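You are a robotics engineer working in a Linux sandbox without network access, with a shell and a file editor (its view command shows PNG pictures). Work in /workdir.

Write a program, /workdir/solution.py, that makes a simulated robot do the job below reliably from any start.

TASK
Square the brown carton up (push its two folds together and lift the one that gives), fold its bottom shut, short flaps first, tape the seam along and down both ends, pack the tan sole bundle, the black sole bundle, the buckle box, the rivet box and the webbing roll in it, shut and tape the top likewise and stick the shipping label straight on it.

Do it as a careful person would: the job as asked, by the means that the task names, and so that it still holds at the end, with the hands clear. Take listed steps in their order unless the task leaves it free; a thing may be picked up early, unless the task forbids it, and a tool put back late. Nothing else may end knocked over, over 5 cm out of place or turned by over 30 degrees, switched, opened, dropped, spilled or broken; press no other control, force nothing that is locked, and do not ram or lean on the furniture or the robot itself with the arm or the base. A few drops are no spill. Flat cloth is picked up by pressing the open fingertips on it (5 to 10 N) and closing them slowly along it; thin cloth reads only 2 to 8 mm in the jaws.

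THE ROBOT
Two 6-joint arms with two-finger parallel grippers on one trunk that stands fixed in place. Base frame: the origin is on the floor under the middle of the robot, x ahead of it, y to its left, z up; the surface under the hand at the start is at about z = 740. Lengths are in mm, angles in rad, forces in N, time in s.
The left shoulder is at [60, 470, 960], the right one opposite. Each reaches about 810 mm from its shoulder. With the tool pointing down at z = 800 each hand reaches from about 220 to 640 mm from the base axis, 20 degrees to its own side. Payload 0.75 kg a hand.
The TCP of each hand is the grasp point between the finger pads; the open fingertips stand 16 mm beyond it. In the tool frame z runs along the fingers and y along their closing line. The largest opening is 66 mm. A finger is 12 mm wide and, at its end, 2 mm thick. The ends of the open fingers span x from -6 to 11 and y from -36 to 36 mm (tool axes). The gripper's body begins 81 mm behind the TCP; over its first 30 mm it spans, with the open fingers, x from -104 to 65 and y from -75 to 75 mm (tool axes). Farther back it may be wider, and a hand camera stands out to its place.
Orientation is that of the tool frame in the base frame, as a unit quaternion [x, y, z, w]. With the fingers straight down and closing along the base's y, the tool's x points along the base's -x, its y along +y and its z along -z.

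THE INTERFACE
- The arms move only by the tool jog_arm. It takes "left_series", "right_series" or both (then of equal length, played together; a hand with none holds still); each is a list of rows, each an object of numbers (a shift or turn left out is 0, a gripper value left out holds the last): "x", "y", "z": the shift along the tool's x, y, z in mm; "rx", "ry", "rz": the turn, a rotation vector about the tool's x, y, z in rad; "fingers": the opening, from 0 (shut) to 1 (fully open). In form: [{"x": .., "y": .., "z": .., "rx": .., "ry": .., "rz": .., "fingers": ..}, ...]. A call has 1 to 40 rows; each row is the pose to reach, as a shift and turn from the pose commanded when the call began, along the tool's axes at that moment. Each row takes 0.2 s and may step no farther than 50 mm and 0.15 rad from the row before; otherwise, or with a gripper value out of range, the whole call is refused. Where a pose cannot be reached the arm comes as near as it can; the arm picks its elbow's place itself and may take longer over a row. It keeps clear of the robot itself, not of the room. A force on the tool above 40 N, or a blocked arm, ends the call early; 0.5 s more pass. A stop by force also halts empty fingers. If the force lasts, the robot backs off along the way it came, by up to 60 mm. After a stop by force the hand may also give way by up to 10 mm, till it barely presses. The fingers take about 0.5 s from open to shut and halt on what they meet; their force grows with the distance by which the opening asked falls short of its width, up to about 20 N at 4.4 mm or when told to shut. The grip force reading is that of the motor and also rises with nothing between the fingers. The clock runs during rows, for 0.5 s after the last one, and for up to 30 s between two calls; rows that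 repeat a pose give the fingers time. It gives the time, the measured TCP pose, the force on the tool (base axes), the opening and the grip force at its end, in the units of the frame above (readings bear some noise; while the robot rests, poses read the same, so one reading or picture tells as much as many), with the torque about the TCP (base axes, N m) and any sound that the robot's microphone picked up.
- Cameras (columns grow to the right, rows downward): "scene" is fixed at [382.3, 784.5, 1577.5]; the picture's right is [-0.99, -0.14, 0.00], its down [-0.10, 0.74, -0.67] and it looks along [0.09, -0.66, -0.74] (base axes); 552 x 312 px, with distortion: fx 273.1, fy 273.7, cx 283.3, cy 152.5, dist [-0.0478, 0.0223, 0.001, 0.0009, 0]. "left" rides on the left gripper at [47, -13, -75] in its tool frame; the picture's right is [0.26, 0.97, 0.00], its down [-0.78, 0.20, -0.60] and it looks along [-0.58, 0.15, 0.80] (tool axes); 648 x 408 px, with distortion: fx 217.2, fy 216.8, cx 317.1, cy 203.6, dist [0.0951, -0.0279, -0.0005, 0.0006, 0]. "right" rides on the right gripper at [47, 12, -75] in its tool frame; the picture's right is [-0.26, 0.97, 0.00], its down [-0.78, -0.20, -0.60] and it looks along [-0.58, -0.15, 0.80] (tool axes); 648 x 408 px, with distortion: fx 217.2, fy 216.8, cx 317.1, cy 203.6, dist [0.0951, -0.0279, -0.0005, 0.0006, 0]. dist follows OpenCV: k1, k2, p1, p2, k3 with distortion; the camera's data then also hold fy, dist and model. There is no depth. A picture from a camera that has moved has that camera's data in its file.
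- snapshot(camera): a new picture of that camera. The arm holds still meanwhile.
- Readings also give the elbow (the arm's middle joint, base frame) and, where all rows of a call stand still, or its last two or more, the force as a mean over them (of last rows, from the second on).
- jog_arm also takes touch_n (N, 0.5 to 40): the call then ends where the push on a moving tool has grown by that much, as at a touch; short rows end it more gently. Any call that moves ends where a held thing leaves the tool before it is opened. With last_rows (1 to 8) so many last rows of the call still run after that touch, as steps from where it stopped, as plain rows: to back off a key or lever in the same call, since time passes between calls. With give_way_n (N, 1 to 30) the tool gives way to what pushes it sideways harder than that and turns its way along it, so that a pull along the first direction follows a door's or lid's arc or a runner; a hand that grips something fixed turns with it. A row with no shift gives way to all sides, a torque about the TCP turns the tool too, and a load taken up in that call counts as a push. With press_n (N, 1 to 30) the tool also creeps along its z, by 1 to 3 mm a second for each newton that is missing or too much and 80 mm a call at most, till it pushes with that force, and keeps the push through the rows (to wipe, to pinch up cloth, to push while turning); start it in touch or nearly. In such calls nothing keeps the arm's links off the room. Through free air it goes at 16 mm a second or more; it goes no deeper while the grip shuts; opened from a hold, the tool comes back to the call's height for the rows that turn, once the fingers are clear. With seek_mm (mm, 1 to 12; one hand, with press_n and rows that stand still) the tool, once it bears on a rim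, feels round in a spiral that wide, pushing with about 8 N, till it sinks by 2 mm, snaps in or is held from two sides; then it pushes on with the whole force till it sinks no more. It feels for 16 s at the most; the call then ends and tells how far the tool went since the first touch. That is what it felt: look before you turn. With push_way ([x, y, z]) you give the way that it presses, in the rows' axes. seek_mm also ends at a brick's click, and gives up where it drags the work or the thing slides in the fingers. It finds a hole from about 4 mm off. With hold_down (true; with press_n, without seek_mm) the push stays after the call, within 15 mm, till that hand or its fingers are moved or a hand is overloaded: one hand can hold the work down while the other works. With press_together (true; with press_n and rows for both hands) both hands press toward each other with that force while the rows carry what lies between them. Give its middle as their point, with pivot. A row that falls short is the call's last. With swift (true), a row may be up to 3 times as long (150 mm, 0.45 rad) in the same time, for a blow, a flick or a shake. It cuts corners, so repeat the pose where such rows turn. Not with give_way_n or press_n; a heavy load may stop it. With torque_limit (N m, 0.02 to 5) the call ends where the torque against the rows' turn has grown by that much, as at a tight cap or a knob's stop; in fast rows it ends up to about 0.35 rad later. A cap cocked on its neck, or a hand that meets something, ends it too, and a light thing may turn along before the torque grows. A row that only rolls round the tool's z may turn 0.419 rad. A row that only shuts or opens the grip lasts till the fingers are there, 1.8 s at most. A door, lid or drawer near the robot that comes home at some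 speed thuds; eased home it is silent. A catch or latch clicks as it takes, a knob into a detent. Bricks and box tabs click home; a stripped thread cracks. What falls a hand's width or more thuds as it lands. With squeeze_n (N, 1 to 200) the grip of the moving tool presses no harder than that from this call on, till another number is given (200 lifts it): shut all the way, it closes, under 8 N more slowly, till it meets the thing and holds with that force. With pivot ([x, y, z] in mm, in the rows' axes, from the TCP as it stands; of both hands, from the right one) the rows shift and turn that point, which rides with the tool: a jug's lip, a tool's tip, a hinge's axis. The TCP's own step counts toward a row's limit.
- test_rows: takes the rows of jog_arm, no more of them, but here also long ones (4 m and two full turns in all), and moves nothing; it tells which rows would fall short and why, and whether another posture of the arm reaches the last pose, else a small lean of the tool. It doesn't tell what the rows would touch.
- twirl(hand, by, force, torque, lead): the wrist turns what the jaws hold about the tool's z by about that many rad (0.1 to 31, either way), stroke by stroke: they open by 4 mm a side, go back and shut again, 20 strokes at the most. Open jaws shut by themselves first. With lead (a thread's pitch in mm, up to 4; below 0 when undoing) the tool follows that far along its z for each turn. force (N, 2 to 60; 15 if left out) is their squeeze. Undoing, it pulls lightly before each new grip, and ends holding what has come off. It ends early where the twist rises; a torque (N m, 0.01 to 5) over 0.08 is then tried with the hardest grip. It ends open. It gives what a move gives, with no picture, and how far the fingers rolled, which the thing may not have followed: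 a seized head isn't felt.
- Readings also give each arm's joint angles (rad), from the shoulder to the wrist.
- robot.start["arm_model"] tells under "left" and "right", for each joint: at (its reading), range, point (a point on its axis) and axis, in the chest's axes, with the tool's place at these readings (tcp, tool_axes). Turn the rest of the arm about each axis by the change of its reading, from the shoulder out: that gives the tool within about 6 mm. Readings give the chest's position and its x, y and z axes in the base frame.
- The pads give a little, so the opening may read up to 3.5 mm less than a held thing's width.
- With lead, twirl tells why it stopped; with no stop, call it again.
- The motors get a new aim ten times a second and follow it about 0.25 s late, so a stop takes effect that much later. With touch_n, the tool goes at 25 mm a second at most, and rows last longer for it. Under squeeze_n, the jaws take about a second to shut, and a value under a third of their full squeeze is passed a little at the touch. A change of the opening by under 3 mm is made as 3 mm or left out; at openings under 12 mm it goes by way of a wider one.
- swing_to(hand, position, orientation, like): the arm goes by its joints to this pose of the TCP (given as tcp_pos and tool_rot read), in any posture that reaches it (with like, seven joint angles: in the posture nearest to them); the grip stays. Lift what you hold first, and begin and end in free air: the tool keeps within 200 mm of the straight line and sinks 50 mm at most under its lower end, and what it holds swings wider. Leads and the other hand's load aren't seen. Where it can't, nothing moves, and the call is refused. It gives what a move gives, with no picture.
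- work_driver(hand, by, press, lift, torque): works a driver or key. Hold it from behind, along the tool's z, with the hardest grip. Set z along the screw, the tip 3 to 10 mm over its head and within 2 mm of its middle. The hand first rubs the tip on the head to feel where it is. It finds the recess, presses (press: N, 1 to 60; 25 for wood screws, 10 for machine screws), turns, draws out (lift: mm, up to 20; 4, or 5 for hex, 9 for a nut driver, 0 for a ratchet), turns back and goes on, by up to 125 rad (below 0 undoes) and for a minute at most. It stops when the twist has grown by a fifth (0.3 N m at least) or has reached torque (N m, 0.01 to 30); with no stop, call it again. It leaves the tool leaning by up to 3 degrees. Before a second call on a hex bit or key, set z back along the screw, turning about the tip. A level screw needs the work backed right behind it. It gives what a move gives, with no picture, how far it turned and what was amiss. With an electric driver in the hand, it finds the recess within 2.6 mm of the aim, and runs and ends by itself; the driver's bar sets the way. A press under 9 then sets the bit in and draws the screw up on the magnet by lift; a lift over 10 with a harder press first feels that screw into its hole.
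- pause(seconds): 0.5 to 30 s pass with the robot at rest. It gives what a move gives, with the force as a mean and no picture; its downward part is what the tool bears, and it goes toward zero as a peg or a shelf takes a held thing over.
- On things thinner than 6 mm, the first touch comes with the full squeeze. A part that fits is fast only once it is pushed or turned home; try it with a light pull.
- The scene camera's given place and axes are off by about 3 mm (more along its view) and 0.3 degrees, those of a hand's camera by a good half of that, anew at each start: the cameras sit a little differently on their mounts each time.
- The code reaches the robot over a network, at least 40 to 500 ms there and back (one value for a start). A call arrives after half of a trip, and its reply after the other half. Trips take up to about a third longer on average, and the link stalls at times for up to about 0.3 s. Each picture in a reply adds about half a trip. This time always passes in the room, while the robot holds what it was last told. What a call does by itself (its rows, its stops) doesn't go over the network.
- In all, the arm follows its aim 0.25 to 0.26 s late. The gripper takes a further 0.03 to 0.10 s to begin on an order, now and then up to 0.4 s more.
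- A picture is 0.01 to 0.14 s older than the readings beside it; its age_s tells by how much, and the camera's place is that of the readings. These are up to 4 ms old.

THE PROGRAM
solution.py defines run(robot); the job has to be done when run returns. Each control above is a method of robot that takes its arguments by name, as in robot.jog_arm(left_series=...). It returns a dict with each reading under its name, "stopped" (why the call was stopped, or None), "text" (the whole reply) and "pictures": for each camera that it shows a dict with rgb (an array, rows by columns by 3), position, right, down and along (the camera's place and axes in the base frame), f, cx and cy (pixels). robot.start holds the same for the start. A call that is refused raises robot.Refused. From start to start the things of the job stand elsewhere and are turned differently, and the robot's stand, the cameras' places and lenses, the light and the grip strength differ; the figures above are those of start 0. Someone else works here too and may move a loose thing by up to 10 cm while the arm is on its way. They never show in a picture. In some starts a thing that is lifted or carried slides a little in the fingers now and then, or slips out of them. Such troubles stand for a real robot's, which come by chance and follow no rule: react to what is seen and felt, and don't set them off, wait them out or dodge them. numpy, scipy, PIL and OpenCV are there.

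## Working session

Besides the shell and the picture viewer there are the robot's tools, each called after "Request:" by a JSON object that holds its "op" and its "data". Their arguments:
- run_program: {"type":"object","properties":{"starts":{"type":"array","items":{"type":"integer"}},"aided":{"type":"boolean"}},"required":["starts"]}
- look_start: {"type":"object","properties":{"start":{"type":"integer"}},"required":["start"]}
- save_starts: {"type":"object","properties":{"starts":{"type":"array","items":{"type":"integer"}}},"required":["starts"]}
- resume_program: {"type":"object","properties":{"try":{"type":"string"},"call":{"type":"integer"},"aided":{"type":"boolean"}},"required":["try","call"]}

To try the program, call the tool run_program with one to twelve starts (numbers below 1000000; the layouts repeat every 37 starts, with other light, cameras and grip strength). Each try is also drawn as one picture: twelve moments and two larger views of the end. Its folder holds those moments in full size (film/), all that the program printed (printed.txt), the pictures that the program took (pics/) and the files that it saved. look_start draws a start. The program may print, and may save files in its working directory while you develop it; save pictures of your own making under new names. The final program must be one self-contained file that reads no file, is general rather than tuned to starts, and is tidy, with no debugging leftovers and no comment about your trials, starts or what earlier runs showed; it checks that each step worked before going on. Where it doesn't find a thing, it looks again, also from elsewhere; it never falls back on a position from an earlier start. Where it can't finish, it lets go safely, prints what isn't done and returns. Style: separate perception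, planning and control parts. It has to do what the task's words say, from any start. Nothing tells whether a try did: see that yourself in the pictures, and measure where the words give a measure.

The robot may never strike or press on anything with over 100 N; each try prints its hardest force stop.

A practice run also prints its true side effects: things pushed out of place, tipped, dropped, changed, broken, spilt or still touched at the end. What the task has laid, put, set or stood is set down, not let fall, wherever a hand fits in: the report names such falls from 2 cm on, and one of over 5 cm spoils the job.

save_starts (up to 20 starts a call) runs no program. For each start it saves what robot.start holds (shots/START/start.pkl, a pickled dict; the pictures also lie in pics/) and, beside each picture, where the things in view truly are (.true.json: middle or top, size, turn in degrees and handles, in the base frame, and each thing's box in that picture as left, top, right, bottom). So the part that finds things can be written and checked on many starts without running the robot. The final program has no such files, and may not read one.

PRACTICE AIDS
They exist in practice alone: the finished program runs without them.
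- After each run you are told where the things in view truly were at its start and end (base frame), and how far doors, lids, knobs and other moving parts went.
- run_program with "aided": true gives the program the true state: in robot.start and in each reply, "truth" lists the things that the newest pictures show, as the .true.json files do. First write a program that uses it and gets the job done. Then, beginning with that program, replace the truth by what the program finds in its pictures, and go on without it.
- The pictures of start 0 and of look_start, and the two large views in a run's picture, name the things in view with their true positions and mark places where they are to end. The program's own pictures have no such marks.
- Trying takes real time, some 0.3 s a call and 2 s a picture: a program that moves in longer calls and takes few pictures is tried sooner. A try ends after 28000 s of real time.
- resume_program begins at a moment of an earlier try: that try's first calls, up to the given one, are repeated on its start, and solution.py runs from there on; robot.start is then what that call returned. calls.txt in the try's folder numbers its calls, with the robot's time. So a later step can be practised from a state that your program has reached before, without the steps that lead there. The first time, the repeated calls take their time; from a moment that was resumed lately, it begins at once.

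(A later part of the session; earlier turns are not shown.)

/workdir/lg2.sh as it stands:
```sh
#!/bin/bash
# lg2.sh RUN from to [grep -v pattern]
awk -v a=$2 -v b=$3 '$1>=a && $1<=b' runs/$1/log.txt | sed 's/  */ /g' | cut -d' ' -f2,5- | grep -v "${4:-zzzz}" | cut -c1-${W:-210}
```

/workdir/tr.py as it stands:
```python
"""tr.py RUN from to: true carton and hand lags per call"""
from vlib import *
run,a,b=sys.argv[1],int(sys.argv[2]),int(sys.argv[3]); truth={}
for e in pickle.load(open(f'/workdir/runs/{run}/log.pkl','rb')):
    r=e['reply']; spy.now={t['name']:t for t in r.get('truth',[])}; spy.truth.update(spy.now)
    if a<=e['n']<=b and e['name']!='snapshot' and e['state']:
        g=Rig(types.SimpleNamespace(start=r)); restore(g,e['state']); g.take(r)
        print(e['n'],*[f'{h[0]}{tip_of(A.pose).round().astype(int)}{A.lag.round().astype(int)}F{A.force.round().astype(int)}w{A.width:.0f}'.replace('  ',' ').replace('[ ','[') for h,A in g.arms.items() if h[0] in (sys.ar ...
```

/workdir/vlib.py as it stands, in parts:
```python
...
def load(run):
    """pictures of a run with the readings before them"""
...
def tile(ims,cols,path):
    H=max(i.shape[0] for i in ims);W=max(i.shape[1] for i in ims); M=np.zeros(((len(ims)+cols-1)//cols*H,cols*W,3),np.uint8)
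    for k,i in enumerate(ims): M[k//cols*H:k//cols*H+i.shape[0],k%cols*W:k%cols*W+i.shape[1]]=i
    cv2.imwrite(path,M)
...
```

```bash
cd /workdir; W=190 ./lg2.sh 085_start166 100 220 "share\|grip [lr] tip" | head -40; python3 tr.py 085_start166 126 140 | cut -c1-190
```

```text
103 SEEN T 471,35 h-1.0 sh57 (0.80) TRUE T 472,38 h-0.9 sh57 
103 > stand_carton L 415,45 h88.0 sh80 f0 l0 b0 r0
103 grip left [ 0. 0.6 -0.8] [ 0. -54. 57.] [ 0. -0.8 -0.6] ease 1.00
117 done L 416,49 h88.3 sh80 f-0 l0 b-1 r0 tilt2 up-1
123 SEEN L 417,46 h89.4 sh84 f-2 l-3 b3 r2 (0.71) TRUE L 416,49 h88.2 sh80 f-0 l0 b-1 r0 tilt2 up-1
123 == 2 folding the bottom shut
123 > fold_short_flap right
136 held L 411,101 h90.2 sh115 f-2 l0 b-1 r5 tilt2 up-1 l tip[336 116 970] lag[ 1 0 -1] F[1 1 3] w2 r tip[400 -27 903] lag[18 -9 13] F[ 7 4 13] w0
139 done L 405,113 h92.6 sh92 f-0 l0 b-1 r1 tilt2 up-1
145 SEEN L 408,123 h93.3 sh90 f-3 l1 b-0 r6 (0.80) TRUE L 407,125 h92.5 sh89 f-0 l0 b-1 r1 tilt2 up-1
145 TROUBLE the right short flap has sprung back ['fold_shut']
145 > recover
150 done L 407,125 h92.5 sh89 f-0 l0 b-1 r1 tilt2 up-1
155 SEEN L 409,124 h93.7 sh91 f-4 l-0 b3 r3 (0.79) TRUE L 407,125 h92.4 sh89 f-0 l0 b-1 r1 tilt2 up-1
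155 > stand_carton L 415,45 h88.0 sh91 f-4 l-0 b3 r3
155 grip right [ 0. 0.6 -0.8] [ 0. -9. 57.] [0. 0.8 0.6] ease 1.00
170 done L 418,47 h87.8 sh88 f-1 l0 b-1 r1 tilt2 up-1
176 SEEN L 419,44 h88.5 sh91 f-3 l-0 b3 r4 (0.77) TRUE L 418,47 h87.8 sh88 f-1 l0 b-1 r1 tilt2 up-1
176 > bend (20, -15)
185 held L 419,43 h88.2 sh89 f14 l0 b11 r1 l tip[378 43 969] lag[-4 -3 -2] F[-9 3 0] w55 r tip[464 38 963] lag[ 8 -5 -8] F[10 4 -2] w55
188 held L 419,54 h91.6 sh88 f-12 l0 b-11 r1 l tip[302 46 989] lag[ 3 2 -2] F[ 9 -3 -1] w55 r tip[535 49 986] lag[-5 4 -4] F[-12 -5 -2] w55
189 done L 415,50 h92.8 sh88 f-1 l0 b-1 r1 tilt2 up-1
196 SEEN L 416,48 h93.4 sh90 f-5 l-1 b1 r4 (0.79) TRUE L 415,51 h92.8 sh88 f-1 l0 b-1 r1 tilt2 up-1
196 > fold_short_flap right
208 held L 398,98 h93.7 sh123 f-3 l0 b-1 r4 tilt2 up-1 l tip[326 102 971] lag[ 0 -2 0] F[0 2 1] w2 r tip[398 -33 899] lag[ 18 -12 8] F[2 2 8] w0
211 done L 398,106 h96.6 sh91 f-0 l0 b-1 r1 tilt2 up-1
217 SEEN L 399,117 h97.3 sh89 f-2 l-1 b50 r4 (0.71) TRUE L 400,121 h96.7 sh88 f-0 l0 b-1 r1 tilt2 up-1
217 TROUBLE the right short flap has sprung back ['fold_shut']
217 > recover
128 l[333 115 970][-2 -1 0]F[0 0 2]w30 r[349 -189 1004][0 0 -3]F[0 0 1]w66 L 416,49 h88.3 sh80 f-0 l0 b-1 r0 tilt2 up-1
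129 l[333 114 970][-2 -2 -1]F[0 0 5]w2 r[349 -189 1004][0 0 -3]F[-1 1 1]w66 L 413,50 h89.5 sh80 f-1 l0 b-1 r0 tilt2 up-1
130 l[333 114 970][-2 -2 -1]F[-1 0 4]w2 r[349 -189 1004][0 0 -3]F[0 0 1]w66 L 413,50 h89.5 sh80 f-1 l0 b-1 r0 tilt2 up-1
131 l[333 114 970][-2 -2 -1]F[0 -1 3]w2 r[353 -83 973][0 -1 1]F[-4 -5 0]w0 L 413,50 h89.4 sh80 f-1 l0 b-1 r0 tilt2 up-1
132 l[333 114 970][-2 -2 -1]F[1 -1 4]w2 r[354 -80 973][1 1 1]F[-4 -5 -1]w0 L 413,50 h89.4 sh80 f-1 l0 b-1 r0 tilt2 up-1
133 l[333 114 970][-2 -2 -1]F[1 1 3]w2 r[352 -81 971][-1 0 0]F[2 1 2]w0 L 413,50 h89.4 sh80 f-1 l0 b-1 r0 tilt2 up-1
134 l[335 116 970][0 1 -1]F[0 3 5]w2 r[383 -22 945][10 -9 4]F[-5 -13  2]w0 L 413,99 h90.1 sh113 f-3 l0 b-1 r12 tilt2 up-1
135 l[336 116 970][1 0 -1]F[2 0 4]w2 r[399 -26 903][17 -9 13]F[8 6 13]w0 L 411,102 h90.2 sh116 f-2 l0 b-1 r5 tilt2 up-1
136 l[336 116 970][1 0 -1]F[1 1 3]w2 r[400 -27 903][18 -9 13]F[7 4 13]w0 L 411,101 h90.2 sh115 f-2 l0 b-1 r5 tilt2 up-1
137 l[334 115 970][-1 -1 -1]F[1 1 3]w2 r[383 -26 950][4 -2 -5]F[8 7 0]w0 L 410,98 h89.7 sh114 f-0 l0 b-1 r4 tilt2 up-0
138 l[333 115 969][-2 -1 -2]F[0 0 1]w18 r[383 -28 951][3 -3 -5]F[7 7 0]w0 L 407,105 h91.9 sh100 f-0 l0 b-1 r1 tilt2 up-1
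139 l[334 145 1012][0 1 1]F[0 0 -3]w18 r[382 -27 951][3 -3 -5]F[7 6 0]w0 L 405,113 h92.6 sh92 f-0 l0 b-1 r1 tilt2 up-1
140 l[333 146 1058][-1 2 1]F[0 0 -2]w18 r[382 -27 951][3 -3 -4]F[5 6 1]w0 L 405,113 h92.6 sh92 f-0 l0 b-1 r1 tilt2 up-1
```

```bash
cd /workdir; W=190 ./lg2.sh 085_start183 625 660 "share"; echo; W=190 ./lg2.sh 085_start215 440 462 "share";  W=190 ./lg2.sh 085_start215 652 697 "share"; echo; W=190 ./lg2.sh 085_start207 708 745 "share"
```

```text
627 grip l tip[423 197 766] lag[1 0 0] F[-2 2 4] w22
628 INHAND gun [-3. 0. 4.] tilt 85 w 21.8
629 done U 388,-36 h45.5 sh90 f50 l87 b50 r87
631 gun [1. 0. 2.] TRUE -1 -6
644 roller [-128. -1. -41.] lean 0 lag[-2. -1. 2.] F[-5. -8. -5.] w21.8 TRUE [-129. -3. -39.] lean 0 U 388,-37 h45.5 sh90 f90 l90 b90 r90
645 !! heard: rip
645 roller [-115. -2. -42.] lean -1 lag[11. -2. 1.] F[-9. -2. -5.] w22.2 TRUE [-126. -6. -40.] lean 2 U 388,-37 h45.5 sh90 f90 l90 b90 r90
646 !! left hand out of reach, approached as far as the arm can: row 4 (row 4: the arm would meet the other arm; short by 10.0 mm and 0.0 rad) / heard: rip
646 TROUBLE a move was stopped: short of its goal ['tape_seam', 'run', 'up', 'roll', 'go', 'move', 'play']
646 > recover
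649 grip r tip[435 17 904] lag[ 3 -1 -4] F[ 1 1 -2] w66
651 held U 388,-37 h45.6 sh90 f53 l87 b53 r87 l tip[ 289 -155 991] lag[-5 -3 3] F[ 2 -1 -6] w22 r tip[432 -15 941] lag[ 2 0 -4] F[4 4 0] w66
651 > put_back left
652 INHAND gun [ 2. -1. 7.] tilt 90 w 21.8
652 !! heard: snap
656 INHAND gun [6. 4. 4.] tilt 9 w 21.8
660 grip l tip[423 184 772] lag[ 1 -14 6] F[ 1 -1 -3] w46

441 refine rivet box [-6, 3, 0, 0] from [-7, 3, 0, 0]
445 grip r tip[ 545 -412 766] lag[-2 1 -2] F[-2 -1 2] w41
446 INHAND rivet box [-7. -3. -2.] tilt 0 w 41.2
446 done U 386,-48 h90.5 sh90 f-43 l-0 b-42 r0
446 > put_in
447 INHAND rivet box [-23. -2. 159.] tilt 0 w 29.2
447 !! stopped in row 4 (right hand): the held thing left the tool; the commanded pose is now the measured one
447 TROUBLE a move was stopped: stopped in row 4 (right hand): the held thing left the tool; the commanded pose is now the measured one ['pack', 'put_in', 'travel', 'follow', 'play']
447 > recover
449 held U 386,-48 h90.5 sh90 f-43 l-0 b-42 r0 l tip[ 329 381 1047] lag[-1 1 -3] F[0 1 1] w66 r tip[ 553 -413 928] lag[1 1 0] F[7 1 0] w0
450 grip r tip[ 553 -413 928] lag[1 1 0] F[ 7 2 -1] w16
452 grip l tip[ 329 381 1047] lag[-1 1 -3] F[0 1 1] w66
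453 done U 386,-48 h90.5 sh90 f-43 l-0 b-42 r0
458 SEEN U 380,-44 h91.0 sh89 f-42 l-2 b-42 r-1 (0.81) TRUE U 386,-48 h90.5 sh90 f-43 l-0 b-42 r0
460 in rivet box False ([555.0, -417.0, 765.0], 0)
462 in rivet box False ([555.0, -417.0, 765.0], 0)
658 SEEN U 390,-34 h47.3 sh90 f49 l85 b50 r85 (0.88) TRUE U 397,-37 h47.0 sh90 f50 l87 b50 r87
658 > pick_up left gun
661 refine gun [-7, 5, 0, 0] from [-11, 3, 0, 0]
663 refine gun [-7, 5, 0, 0] from [-7, 5, 0, 0]
663 turn 20
663 turn 20
667 grip l tip[421 198 766] lag[ 1 -1 0] F[-4 3 3] w22
668 INHAND gun [-13. 13. 206.] tilt 75 w 0.0
668 !! stopped in row 26 (left hand): the held thing left the tool; the commanded pose is now the measured one
668 TROUBLE a move was stopped: stopped in row 26 (left hand): the held thing left the tool; the commanded pose is now the measured one ['tape_seam', 'pick_up', 'go', 'move', 'play']
668 > recover
669 INHAND gun [ -2. 3. 216.] tilt 75 w 0.0
670 grip r tip[ 325 -267 932] lag[1 0 3] F[-2 -1 0] w66
672 held U 393,-53 h49.5 sh90 f50 l87 b50 r87 l tip[ 395 191 1005] lag[-2 -3 15] F[ 1 -1 -2] w0 r tip[ 325 -312 952] lag[0 0 1] F[ 0 2 -3] w66
673 grip l tip[ 395 190 1006] lag[-2 -4 16] F[ 1 0 -2] w16
674 done U 393,-53 h49.5 sh90 f50 l87 b50 r87
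679 SEEN U 386,-51 h49.6 sh90 f50 l85 b51 r85 (0.76) TRUE U 393,-53 h49.5 sh90 f50 l87 b50 r87
679 > pick_up left gun
679 > look_for gun
687 refine gun none from [-7, 24, 0, -1]
695 TROUBLE the gun is not to be seen ['tape_seam', 'pick_up', 'home_in', 'look_for']
695 > recover
697 grip r tip[ 327 -268 931] lag[3 0 2] F[ 0 0 -2] w66

710 SEEN U 388,-9 h38.8 sh89 f52 l90 b53 r90 (0.87) TRUE U 388,-6 h38.5 sh90 f52 l88 b53 r88
710 > pick_up left gun
713 refine gun [0, -4, 0, 0] from [-3, -4, 0, -1]
715 refine gun [0, -3, 0, 0] from [0, -4, 0, 0]
715 turn 20
715 turn 20
719 grip l tip[481 244 767] lag[ 0 -1 1] F[-4 1 3] w22
720 INHAND gun [-20. -8. 45.] tilt 0 w 0.0
720 !! stopped in row 9 (left hand): the held thing left the tool; the commanded pose is now the measured one
720 TROUBLE a move was stopped: stopped in row 9 (left hand): the held thing left the tool; the commanded pose is now the measured one ['tape_seam', 'pick_up', 'go', 'move', 'play']
720 > recover
721 INHAND gun [-30. -13. 55.] tilt 0 w 0.0
722 grip r tip[ 321 -242 927] lag[-1 1 -2] F[1 0 2] w66
724 held U 388,-6 h38.5 sh90 f52 l88 b53 r88 l tip[490 210 838] lag[ 5 -2 14] F[ 2 -2 -2] w0 r tip[ 325 -285 953] lag[3 3 1] F[ 0 0 -2] w66
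725 grip l tip[490 210 838] lag[ 5 -2 14] F[ 2 -2 -1] w16
726 done U 388,-6 h38.5 sh90 f52 l88 b53 r88
731 SEEN U 388,-9 h38.8 sh89 f53 l90 b53 r90 (0.87) TRUE U 388,-6 h38.5 sh90 f52 l88 b53 r88
731 > pick_up left gun
731 > look_for gun
733 refine gun [1, 0, 0, 2] from [1, 2, 0, 2]
733 done U 388,-6 h38.5 sh90 f52 l88 b53 r88
736 refine gun [1, -1, 0, 0] from [1, 0, 0, 2]
738 refine gun [2, -3, 0, 0] from [1, -1, 0, 0]
738 turn 20
738 turn 20
743 grip l tip[482 217 769] lag[ 3 -2 3] F[-2 1 4] w22
744 INHAND gun [-3. -0. -3.] tilt 88 w 21.8
745 done U 388,-6 h38.5 sh90 f52 l88 b53 r88
```

```bash
cd /workdir; ls runs/085_start215/ | grep "^p6[7-9]"; python3 - <<'E'
from vlib import *
ims=[]
for s in load('085_start215'):
    if s['n'] in (677,678,681,683,687,689):
        ims.append(cv2.imread(s['file'])); print(s['n'],s['cam'],s['truth']['red tape gun'])
tile(ims,3,'v/a.png')
E
```

```text
p677_left.png
p678_right.png
p679_scene.png
p681_left.png
p683_left.png
p685_left.png
p687_left.png
p689_left.png
p691_left.png
p693_left.png
p695_left.png
677 left {'name': 'red tape gun', 'centre': [352.0, 128.0, 790.0], 'size': [307.0, 125.0, 58.0], 'yaw': -8.0, 'tilt': 75, 'foot_top_z': [660.0, 921.0], 'handles': [[262.0, 135.0, 762.0]]}
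678 right {'name': 'red tape gun', 'centre': [352.0, 128.0, 790.0], 'size': [307.0, 125.0, 58.0], 'yaw': -8.0, 'tilt': 75, 'foot_top_z': [660.0, 921.0], 'handles': [[262.0, 135.0, 762.0]]}
681 left {'name': 'red tape gun', 'centre': [352.0, 128.0, 790.0], 'size': [307.0, 125.0, 58.0], 'yaw': -8.0, 'tilt': 75, 'foot_top_z': [660.0, 921.0], 'handles': [[262.0, 135.0, 762.0]]}
683 left {'name': 'red tape gun', 'centre': [352.0, 128.0, 790.0], 'size': [307.0, 125.0, 58.0], 'yaw': -8.0, 'tilt': 75, 'foot_top_z': [660.0, 921.0], 'handles': [[262.0, 135.0, 762.0]]}
687 left {'name': 'red tape gun', 'centre': [352.0, 128.0, 790.0], 'size': [307.0, 125.0, 58.0], 'yaw': -8.0, 'tilt': 75, 'foot_top_z': [660.0, 921.0], 'handles': [[262.0, 135.0, 762.0]]}
689 left {'name': 'red tape gun', 'centre': [352.0, 128.0, 790.0], 'size': [307.0, 125.0, 58.0], 'yaw': -8.0, 'tilt': 75, 'foot_top_z': [660.0, 921.0], 'handles': [[262.0, 135.0, 762.0]]}
```

View /workdir/v/a.png

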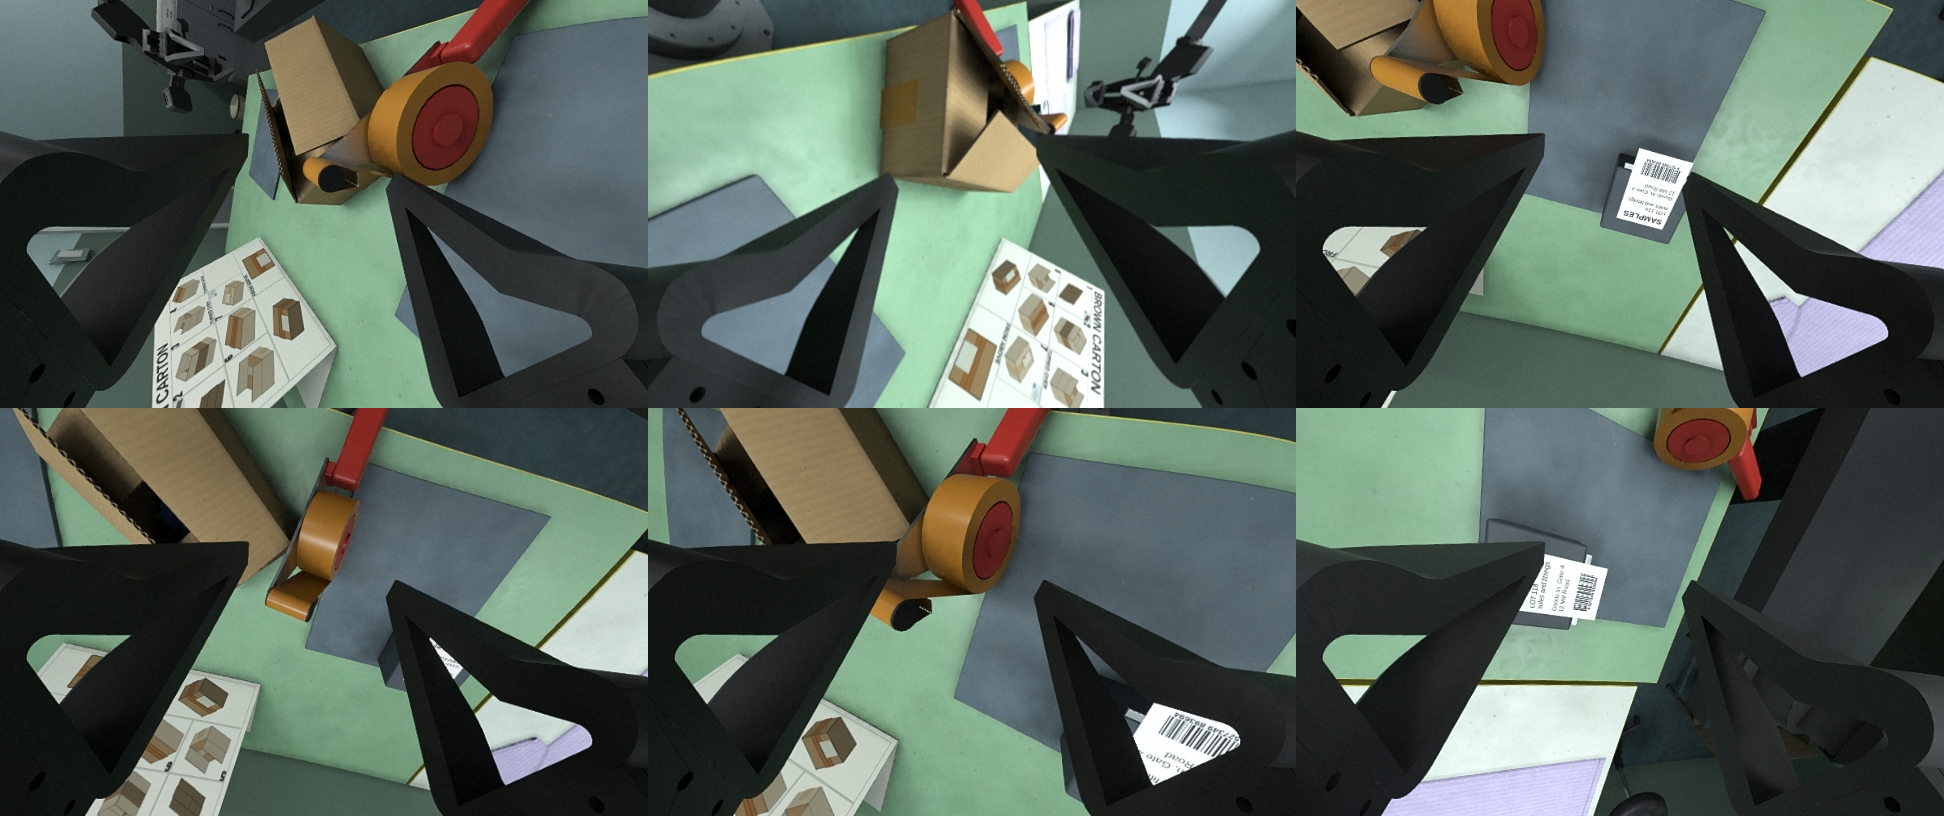

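```bash
cd /workdir; W=190 ./lg2.sh 085_start221 112 140 "share"; python3 tr.py 085_start221 128 135 | cut -c1-190; echo; W=190 ./lg2.sh 085_start212 800 818 "share";  python3 tr.py 085_start212 810 816 | cut -c1-190; echo; W=190 ./lg2.sh 085_start201 322 382 "share\|roller"; echo; W=190 ./lg2.sh 085_start218 695 705 "share"
```

```text
112 grip r tip[ 368 -124 887] lag[2 0 1] F[-1 -2 4] w3
116 grip r tip[460 -77 963] lag[1 0 0] F[1 0 1] w30
117 done L 384,-39 h88.0 sh80 f0 l-0 b-0 r0
123 SEEN L 383,-42 h88.7 sh84 f0 l-3 b2 r-1 (0.80) TRUE L 384,-39 h88.0 sh80 f0 l-0 b-0 r0
123 == 2 folding the bottom shut
123 > fold_short_flap right
132 grip l tip[304 29 971] lag[1 0 0] F[-2 3 0] w2
135 !! stops so far: 1, the hardest at 40 N / stopped in row 6 (right hand): the force on the tool passed its limit at 40 N (the readings are from after the stop); the commanded pose is now 
135 TROUBLE a move was stopped: stopped in row 6 (right hand): the force on the tool passed its limit at 40 N (the readings are from after the stop); the commanded pose is now the measured o
135 > recover
137 grip r tip[361 -99 928] lag[1 2 7] F[ 0 2 -1] w16
139 grip l tip[309 32 970] lag[ 6 3 -1] F[ 2 -4 0] w18
140 done L 392,-24 h89.4 sh88 f-1 l-0 b-0 r68
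130 l[304 30 970][1 1 -1]F[-3 4 -1]w30 r[314 -278 1008][0 1 1]F[2 0 -1]w66 L 384,-39 h88.0 sh80 f0 l-0 b-0 r0
131 l[304 29 970][1 0 -1]F[-3 3 0]w2 r[314 -278 1008][0 1 1]F[1 -1 -1]w66 L 383,-39 h88.2 sh80 f-0 l-0 b-0 r0
132 l[304 29 971][1 0 0]F[-2 3 0]w2 r[314 -278 1008][0 1 1]F[2 2 -1]w66 L 383,-40 h88.3 sh80 f-0 l-0 b-0 r0
133 l[305 27 971][2 -1 0]F[-2 3 1]w2 r[317 -172 970][0 -1 0]F[-3 -2 -2]w0 L 384,-40 h88.0 sh80 f-0 l-0 b-0 r0
134 l[310 31 970][7 2 -1]F[0 8 1]w2 r[348 -114 950][10 -13  9]F[-4 -14 11]w0 L 393,-10 h89.4 sh98 f-2 l-0 b-0 r29
135 l[310 31 969][6 2 -2]F[-1 1 0]w2 r[359 -101 921][13 5 31]F[0 0 0]w0 L 393,-22 h90.4 sh88 f-1 l-0 b-0 r94

805 grip r tip[294 2 878] lag[1 0 0] F[-1 -5 1] w2
812 held U 389,-18 h42.7 sh89 f41 l88 b70 r89 l tip[467 9 860] lag[2 3 2] F[-1 1 3] w2 r tip[295 -32 876] lag[ 0 1 -2] F[-1 -1 4] w2
814 grip l tip[474 -1 877] lag[1 0 2] F[-7 4 1] w22
816 !! stops so far: 1, the hardest at 40 N / stopped in row 6 (right hand): the force on the tool passed its limit at 40 N (the readings are from after the stop); the commanded pose is now 
816 TROUBLE a move was stopped: stopped in row 6 (right hand): the force on the tool passed its limit at 40 N (the readings are from after the stop); the commanded pose is now the measured o
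816 > recover
818 grip r tip[314 -35 897] lag[2 1 2] F[ 0 -1 -2] w19
810 l[473  2 877][1 2 3]F[-3 4 4]w2 r[294 -32 877][-1 1 -1]F[-3 -3 6]w2 U 388,-18 h42.9 sh89 f41 l87 b48 r88
811 l[467  9 860][2 3 1]F[0 1 3]w2 r[295 -32 876][0 1 -2]F[-2 -1 4]w2 U 389,-18 h42.7 sh89 f41 l88 b69 r89
812 l[467  9 860][2 3 2]F[-1 1 3]w2 r[295 -32 876][0 1 -2]F[-1 -1 4]w2 U 389,-18 h42.7 sh89 f41 l88 b70 r89
813 l[476  1 876][3 2 2]F[-8 6 2]w2 r[296 -32 876][1 0 -2]F[0 -2 4]w2 U 389,-19 h42.5 sh89 f42 l87 b46 r88
814 l[474 -1 877][1 0 2]F[-7 4 1]w22 r[296 -32 876][1 0 -2]F[-2 0 2]w2 U 389,-19 h42.6 sh89 f42 l87 b46 r88
815 l[485 35 885][0 1 -5]F[7 -3 -2]w22 r[296 -32 876][1 0 -2]F[-1 1 4]w2 U 389,-19 h42.6 sh89 f42 l87 b46 r88
816 l[491 38 896][6 3 5]F[1 0 1]w23 r[311 -36 895][9 5 31]F[0 -1 5]w4 U 394,-7 h44.5 sh89 f45 l88 b48 r88 tilt10 up15

325 INHAND gun [ 7. -5. -13.] tilt 76 w 21.8
347 INHAND gun [ 9. -5. -23.] tilt 60 w 21.8
349 > put_back left
352 INHAND gun [-1. -0. 1.] tilt 11 w 21.8
356 grip l tip[478 349 767] lag[4 3 1] F[ 2 -1 -2] w46
357 done L 365,-11 h23.7 sh90 f53 l87 b53 r87
363 SEEN L 372,-10 h24.8 sh89 f52 l90 b52 r90 (0.85) TRUE L 365,-11 h23.7 sh90 f53 l87 b53 r87
363 > fold_long_flaps L 385,-18 h44.2 sh89 f60 l60 b60 r60
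363 longs left [(35, 52, 50.0), (40, np.float64(51.573823338958334), 63.0)] None
370 grip l tip[459 -21 950] lag[ 0 -2 1] F[-5 5 0] w3
380 grip r tip[277 6 956] lag[-7 6 7] F[-10 -9 14] w0
380 TROUBLE the right hand has missed the flap ['tape_seam', 'take_to_taping', 'fold_long_flaps', 'pinch']
380 > recover

697 grip l tip[462 353 765] lag[ 0 1 -1] F[-1 1 3] w22
698 INHAND gun [10. -5. 12.] tilt 86 w 21.8
699 done U 382,-2 h46.0 sh91 f50 l88 b50 r88
701 gun None TRUE 15 1
703 gun None TRUE 16 -1
703 TROUBLE the gun has twisted in the fingers ['tape_seam', 'check_gun']
703 > recover
705 grip r tip[ 386 65 1107] lag[-1 1 1] F[-5 -5 -2] w66
```

```bash
cd /workdir && wc -l src/*.py && cat b.sh && sed -n 1,330p src/job.py
```

```text
   249 src/control.py
   207 src/dev.py
    94 src/dev0.py
   134 src/dev_old.py
   856 src/job.py
   201 src/kin.py
   800 src/percept.py
   596 src/plan.py
  3137 total
#!/bin/bash
# build dev solution: parts + dev + stdin
cd /workdir; cat > exp.py; cat src/kin.py $(ls src/percept.py src/plan.py 2>/dev/null) src/control.py $(ls src/job.py 2>/dev/null) src/dev.py exp.py > solution.py


# ======================================================================
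# Looking
# ======================================================================

SURVEY = [(380, 400, 1060, 0, 0, 0), (400, 110, 950, 20, -90, -30), (500, 110, 890, 20, -30, -30), (400, 110, 890, 0, -120, 90),
          (350, 230, 890, 40, 0, 0), (500, 350, 950, 40, -30, 120), (350, 350, 890, 40, -150, 30)]
FROM_ABOVE = [(330, 80, 180), (260, 70, 90), (330, 72, 0), (400, 75, 270)]
FROM_THE_SIDES = [{'left': (380, 35, 85), 'right': (380, 30, 110)}, dict.fromkeys(SIDE, (450, 60, 130))]


def look_from(rig, side, target, distance, elevation, azimuth):
    arm = rig.arms[side]
    obstacles = rig.bench.obstacles() + rig.arms[OTHER[side]].boxes()
    rig.travel(side, lookout(side, target, distance, elevation, azimuth, obstacles, arm.load), None if arm.holds else 66)


def survey(rig):
    """Calibrate the arms and cameras on what lies on the table, and note where it lies."""
    views = []
    for left, right in zip(range(7), (0, 4, 5, 6, 1, 2, 3)):
        rig.move(leaning('left', *SURVEY[left]), leaning('right', *SURVEY[right]), free=True, fingers=66)
        views += [rig.look(camera) for camera in ('left', 'right', 'scene')[:2 if left % 3 else 3]]
    rig.eyes.find_rolls(views)
    rig.calibrate(views, search_table(views), (24, 18, 12, 8, 5, 3))
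    found = rig.calibrate(views, search_table(views), (12, 8, 5, 3))
    rig.bench = Bench(found)
    for side, board in rig.bench.boards.items():
        steep = []
        for way, ahead in zip(FROM_ABOVE, (0, 70)):
            look_from(rig, side, board[:3, 3] + (ahead, 0, 50), *way)
            steep.append(rig.look(side))
        found.update(search_things(steep, BELONGS[side], rig.bench, board[:3, 3]))
        views += steep
    found['flat'] = right_way_round(views, found['flat'])
    rig.bench = Bench(rig.calibrate(views, found, (8, 5, 3, 3)))
    for name in BELONGS['left'] + BELONGS['right']:
        if name not in rig.bench.places:
            look_for(rig, name)


def look_for(rig, name):
    """Search for a thing from above its board, and then from above the table between the boards."""
    bench = rig.bench
    side = 'left' if name in BELONGS['left'] else 'right'
    board, between_boards = bench.boards[side][:3, 3], vec(bench.carton.x, bench.carton.y + 170 * SIDE[side], TABLE_Z)
    for middle, way in [(middle, way) for way in FROM_ABOVE for middle in (board, between_boards)]:
        with suppress(Trouble):
            look_from(rig, side, middle + vec(0, 0, 50), *way)
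            found = search_things([rig.look(side)], [name], bench, middle)
            if found:
                return bench.places.update(found)
    raise Trouble(f'the {name} is not to be seen')


def home_in(rig, side, name, choose_grip, opening):
    """Bring a hand down to just above a thing, watching that thing on the way; returns the chosen cant and grip."""
    bench = rig.bench
    for heights in ((105, 45), (105, 45), (105, 65), (105,)):
        if name not in bench.places:
            look_for(rig, name)
        aimed, taking = bench.places[name], choose_grip()
        expect(taking is not None, f'the hand has no room to take the {name}')
        grip = taking[0] @ taking[1]
        rig.travel(side, shift(z=105) @ aimed @ grip, opening)
        for height in heights:
            rig.go(side, shift(z=height) @ bench.places[name] @ grip, speed=100, free=True)
            seen = refine([rig.look(side)], name, bench.places.pop(name))
            if seen is None:
                break
            bench.places[name] = bench.grounded(name, seen)
            if np.linalg.norm((seen - aimed)[:3, 3]) > 15:
                break
        else:
            return taking
    raise Trouble(f'the {name} does not stay where it was seen')


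def carton_views(rig, *sides):
    """Pictures from some hands and the fixed camera, with what the hands hold blanked."""
    held = [place(arm.pose, box) for arm in rig.arms.values() for box in arm.load]
    return [rig.look(camera).without(held) for camera in (*sides, 'scene')]


def inspect(rig):
    """Look at the carton from three sides, unless that was the last thing done; notes and returns how it stands."""
    bench = rig.bench
    if bench.seen_at == rig.reply['t']:
        return bench.carton
    for ways in FROM_THE_SIDES:
        for side, way in ways.items():
            look_from(rig, side, bench.carton.middle, *way)
        views = carton_views(rig, *SIDE)
        for expected in dict.fromkeys((bench.carton, bench.last_seen)):
            carton, agreement = find_carton([view.without(bench.things(*bench.packed)) for view in views], expected)
            if agreement > 0.58:
                bench.carton = bench.last_seen = carton
                bench.views, bench.seen_at = views, rig.reply['t']
                return carton
    raise Trouble('the carton is not to be made out')


def confirm(rig, *sides):
    """Make sure from close by that the carton is still where it was seen."""
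    for view in carton_views(rig, *sides):
        expect(card_share(view.without(rig.bench.things()), rig.bench.carton) > 0.6, 'the carton has moved')


# ======================================================================
# Handling
# ======================================================================

NO_PUSH = dict.fromkeys(SIDE, (0, 0, 0))


def make_way(rig, side, T):
    """Take a hand away if it is near where the other one is to go."""
    if gap(np.concatenate([hand_points(T, 66), hand_points(T @ shift(z=-55), 66)]), rig.arms[side].boxes()) < 30:
        rig.travel(side, home(side))


def approach(rig, poses, width):
    """Bring both hands, one after the other, to poses in free air beside the carton."""
    make_way(rig, 'right', poses['left'])
    for side in SIDE:
        rig.travel(side, poses[side], width)
    rig.settle(*SIDE)
    confirm(rig, *SIDE)


def pinch(rig, side, T, opening=30.0):
    """Go to a flap and shut the fingers on it."""
    rig.travel(side, T @ shift(z=-52), opening)
    rig.settle(side)
    confirm(rig, side)
    rig.go(side, T, speed=80, free=True)
    rig.grip(**{side: 0})
    expect(1.2 < rig.arms[side].width < 6, f'the {side} hand has missed the flap')


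def release(rig, *sides, opening=18.0, back=50.0):
    """Open the fingers and draw them back."""
    rig.set_down = {}
    rig.grip(**dict.fromkeys(sides, opening))
    rig.move(**{side: rig.arms[side].goal @ shift(z=-back) for side in sides}, speed=100, push=NO_PUSH)


def shift_flat(rig, goal, force=6.0):
    """Take the flat carton between the hands by two opposite edges and slide it to another place."""
    bench = rig.bench
    way, lifted = sliding_way(bench, goal)
    holds = ((-90, 25), (90, -25)) if lifted else [(turn, along) for turn in (0, -90, 90, 180) for along in (0, -35, 35, -75, -110)]
    shares = [{side: [(side, *hold, lean) for lean in (0, 20, -20, 35, -35)] for side in SIDE} for hold in holds]
    hands = choose_both(shares, lambda option: [edge_hook(option[0], stage, *option[1:]) for stage in way],
                        [bench.obstacles('carton')] * len(way), dict.fromkeys(SIDE, 66), 10, 'shift the carton')

    def both(stages, off=0.0, up=0.0):
        return {side: [shift(z=up) @ edge_hook(side, stage, *hands[side][1:], off) for stage in stages] for side in SIDE}

    def pushes(stage):
        return {side: place(rz(stage.yaw + hands[side][1]), (0, -SIDE[side] * force, 0)) for side in SIDE}

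    def at(stage, off, up):
        return {side: poses[0] for side, poses in both([stage], off, up).items()}

    approach(rig, at(way[0], 10, 40), 66)
    rig.move(**at(way[0], 10, 16), speed=80, free=True)
    rig.rehearse(at(way[0], 12, 3), at(way[0], 5, 0))
    rig.move(**at(way[0], -1, 0), speed=15)
    rig.move(**at(way[0], -1, 0), push=pushes(way[0]))
    for stage in way:
        bench.carton, rig.set_down = stage, at(stage, -1, 0)
        rig.move(**at(stage, -1, 48 * lifted), speed=60, push=pushes(stage))
        expect(np.linalg.norm(rig.arms['left'].lag + rig.arms['right'].lag) < 24, 'the flat carton has caught on something')
    rig.set_down = {}
    rig.move(**at(goal, -1, 0), speed=30)
    rig.move(**at(goal, 7, 0), speed=40, push=NO_PUSH)
    rig.move(**at(goal, 8, 40))


def open_tube(rig):
    """Push the two folds together, lift the right one, and bend the tube far past square so that it stays open."""
    tube, left, right = rig.bench.carton, rig.arms['left'], rig.arms['right']
    slide, shear = np.clip((tube.y + 170) / 138, 0.5, 1), max(tube.shear, 2)
    C = tube.frame @ shift(y=slide * WIDTH * (1 - cos(shear)))

    def hooks(back_off, up=0.0):
        return {side: shift(z=up) @ T for side, T in zip(SIDE, opening_stage(C, shear, heights, slide, back_off))}

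    def span():
        return np.linalg.norm(place(left.pose, (0, 33, TIP)) - place(right.pose, (0, -33, TIP)))

    def follow(angles, forces, speed, rows=2):
        for angle, force in zip(angles, forces):
            if angle >= shear:
                L, R, way = opening_stage(C, angle, heights, slide)
                rig.move(L, R, speed=speed, rows=rows, push={'left': -force * way * (1, 1, 0), 'right': force * way})

    wide = np.clip(hook_room(rig.bench, tube), 7, 13)
    for heights in ((2, 8.5), (1.5, 10), (1, 7), (3, 8.5)):
        approach(rig, hooks(wide, 40), 66)
        rig.move(**hooks(wide, 16), speed=80, free=True)
        rig.rehearse(hooks(wide, 3), hooks(5))
        rig.move(**hooks(-1.5), speed=12)
        follow((shear,), (8,), 10, rows=5)
        before = span()
        if abs(before - np.hypot(LENGTH + WIDTH * cos(shear), WIDTH * sin(shear))) < 8:
            follow((4, 6, 10, 13, 16, 23, 30), (12, 16, 18, 18, 17, 16, 15), 40)
            if shear > 15 or before - 25 < span() < before - 3:
                break
            follow((16, 10, shear), (12, 10, 4), 40)
        rig.move(**{side: [hooks(5)[side], hooks(wide, 40)[side]] for side in SIDE}, speed=40, push=NO_PUSH)
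    else:
        raise Trouble('neither fold gives')
    follow((45, 60, 72, 82), (15, 14, 12, 10), 60)
    C = C @ shift(y=9 - slide * WIDTH * (1 - cos(82)))
    lean = choose('right', range(0, 31, 6), lambda lean: [notch(C, angle, lean) for angle in (96, 115, 134)], [], 66,
                  what='bend the tube')

    def lean_on(angle, down, across, **other_hand):
        pushes = {'right': place(rz(tube.yaw), (0, across, -down)), **dict.fromkeys(other_hand, (0, 0, 0))}
        rig.move(right=notch(C, angle, lean), **other_hand, speed=50, rows=3, push=pushes)

    lean_on(88, 20, 7)
    lean_on(96, 20, 6, left=shift(*place(rz(tube.yaw), (0, 12, 4))) @ left.goal @ shift(z=-25))
    rig.bench.carton = Tube(*C[:2, 3], tube.yaw, 96)
    rig.travel('left', home('left'))
    rig.bench.carton = rig.bench.carton.changed(shear=56)
    for stage in ((106, 16, 4), (118, 12, 3), (134, 11, 2)):
        lean_on(*stage)
    rig.wait(5)
    for stage in ((115, 8, 1), (95, 6, 1), (75, 4, 1), (60, 2, 0), (48, 0, 0)):
        lean_on(*stage)
    rig.go('right', [shift(y=-10, z=up) @ right.goal for up in (15, 90)], free=True)


def stand_carton(rig, spot):
    """Take the empty carton by a long flap and stand it where another one stands; a lying tube opens further as it hangs."""
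    bench, carton = rig.bench, rig.bench.carton
    lying = isinstance(carton, Tube)
    hanging = carton.changed(shear=max(carton.shear, 80)) if lying else carton
    goal = spot.changed(carton.flaps, shear=hanging.shear)

    def way(option):
        name, grip, swerve = option
        about = shift(*place(inv(hanging.crease(name)), hanging.middle))
        start, end = (stage.crease(name) @ about for stage in (carton, goal))
        high = shift(z=930 - start[2, 3] if lying else 15) @ start, shift(z=45 if lying else 15) @ end
        stages = [turned(between(*high, share, 0), swerve * sin(180 * share)) for share in np.linspace(0, 1, 16 if lying else 4)]
        return [on_flap(carton, name, ry(-9 * lying) @ grip)] + [T @ inv(about) @ ry(carton.flaps[name]) @ grip
                                                                 for T in stages + [shift(z=8) @ end, shift(z=-2) @ end]]

    def checked(option):
        poses = way(option)
        return [poses[0] @ shift(z=-52), *poses, poses[-1] @ shift(z=-50)]

    def grips(side):
        return [(name, grip, SIDE[side] * (tilt - 15) * lying) for tilt in (25, 35, 15, 45, 55) for name in (('back',) if lying else LONG)
                for along in ((45, 15, -15, -45) if lying else (0,)) for grip in flap_grips(carton, name, side, along * SIDE[side], 44, (tilt,))]

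    obstacles = [bench.obstacles()] * 2 + [bench.obstacles('carton')] * 19
    side, option = choose_hand({side: grips(side) for side in ('right', 'left')}, checked, obstacles, 54, 'take the carton')
    poses = way(option)
    rig.travel(OTHER[side], home(OTHER[side]))
    pinch(rig, side, poses[0], 54 if lying else 40)
    rig.set_down = {side: poses[1::-1]}
    rig.go(side, poses[1:-2], speed=120, free=True)
    rig.set_down, bench.carton = {side: poses[-2:]}, goal
    expect(rig.arms[side].width > 1.2, 'the carton has slipped from the fingers')
    rig.go(side, poses[-2], speed=50)
    rig.go(side, poses[-1], speed=25)
    release(rig, side, opening=30)


def bend(rig, angles, rest, force, alongs=(0,), width=0.0):
    """Push the long flaps, one with each hand, to some angles in turn; they are expected to come to rest at `rest`."""
    carton = rig.bench.carton
    strokes = list(zip([carton.flaps] + [dict.fromkeys(LONG, angle) for angle in angles], angles))

    def stroke(start, end, shares):
        way = np.sign(end - start['front'])
        return [(carton.changed({name: start[name] + k * (end - start[name]) for name in LONG}), way) for k in shares]

    def pose(stage, option, off=0.0):
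        (bent, way), (name, along, pointing) = stage, option
        along += place(inv(carton.crease(name)), carton.middle)[1]
        return pressing(bent, name, bent.flaps[name], pointing, way, along, off=off, width=width)

    def both(stages, off=0.0):
        return {side: [pose(stage, hands[side], off)[0] for stage in stages] for side in SIDE}

    checked = [stage for start, end in strokes for stage in stroke(start, end, (0, 0.5, 1))]
    shares = [{side: [(name, along, T) for T in (astride() if width else pointings((15, 30, 45)))] for side, name in zip(SIDE, order)}
              for along in alongs for order in (LONG, LONG[::-1])]
    hands = choose_both(shares, lambda option: [pose(stage, option, 14)[0] for stage in checked],
                        [rig.bench.obstacles('carton') + bent.solids() for bent, _ in checked],
                        dict.fromkeys(SIDE, width), what='bend the flaps')
    approach(rig, {side: pose(checked[0], hands[side], 14)[0] for side in SIDE}, width)
    for start, end in strokes:
        stages = stroke(start, end, np.linspace(0, 1, 5))
        rig.move(**both(stages[:1]), speed=40, push=NO_PUSH)
        rig.move(**both(stages[1:]), speed=60, push={side: force * pose(stages[-1], hands[side])[1] for side in SIDE})
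        rig.wait(2.5)
    rig.bench.carton = carton.changed(dict.fromkeys(LONG, rest))
    back = [(bent, stages[0][1]) for bent, _ in stroke(dict.fromkeys(LONG, end), rest, (0.5, 1))]
    rig.move(**both(back, 10), speed=90, push=NO_PUSH)


def fold_short_flap(rig, name):
    """Bend a short flap well in while the other hand steadies the carton by its front flap."""
    bench, carton, holder = rig.bench, rig.bench.carton, OTHER[name]
    grip = choose(holder, [on_flap(carton, 'front', G) for G in flap_grips(carton, 'front', holder, 60, 50, (35, 50))],
                  lambda T: [T @ shift(z=-55), T], bench.obstacles(), 30, what='hold the front flap')
    near = towards_end(carton, name, 'front')
    arc = [(carton.flaps[name], 55)] + [(angle, np.interp(angle, (25, 90), (55, 32)))
                                        for angle in (15, 30, 50, 70, 90, 110, 128) if angle > min(carton.flaps[name], 80)]

    def pose(option, angle, along, off=0.0):
        tilt, roll = option
        pointing = rx(roll) @ ry(SIDE[name] * tilt) @ tool((0, 0, 0), (0, 0, -1), (0, -1, 0))
        return pressing(carton, name, angle, pointing, 1, near * along, 52, off)

    pointing = choose(name, [(tilt, roll) for tilt in (15, 30, 45) for roll in (18, 12)],
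                      lambda option: [pose(option, *stage)[0] for stage in arc],
                      bench.obstacles(name) + hand_boxes(grip, 0), 0, what='fold its short flap')
    make_way(rig, name, grip)
    pinch(rig, holder, grip)
    rig.travel(name, pose(pointing, *arc[0], 20)[0], 0)
    rig.settle(name)
```

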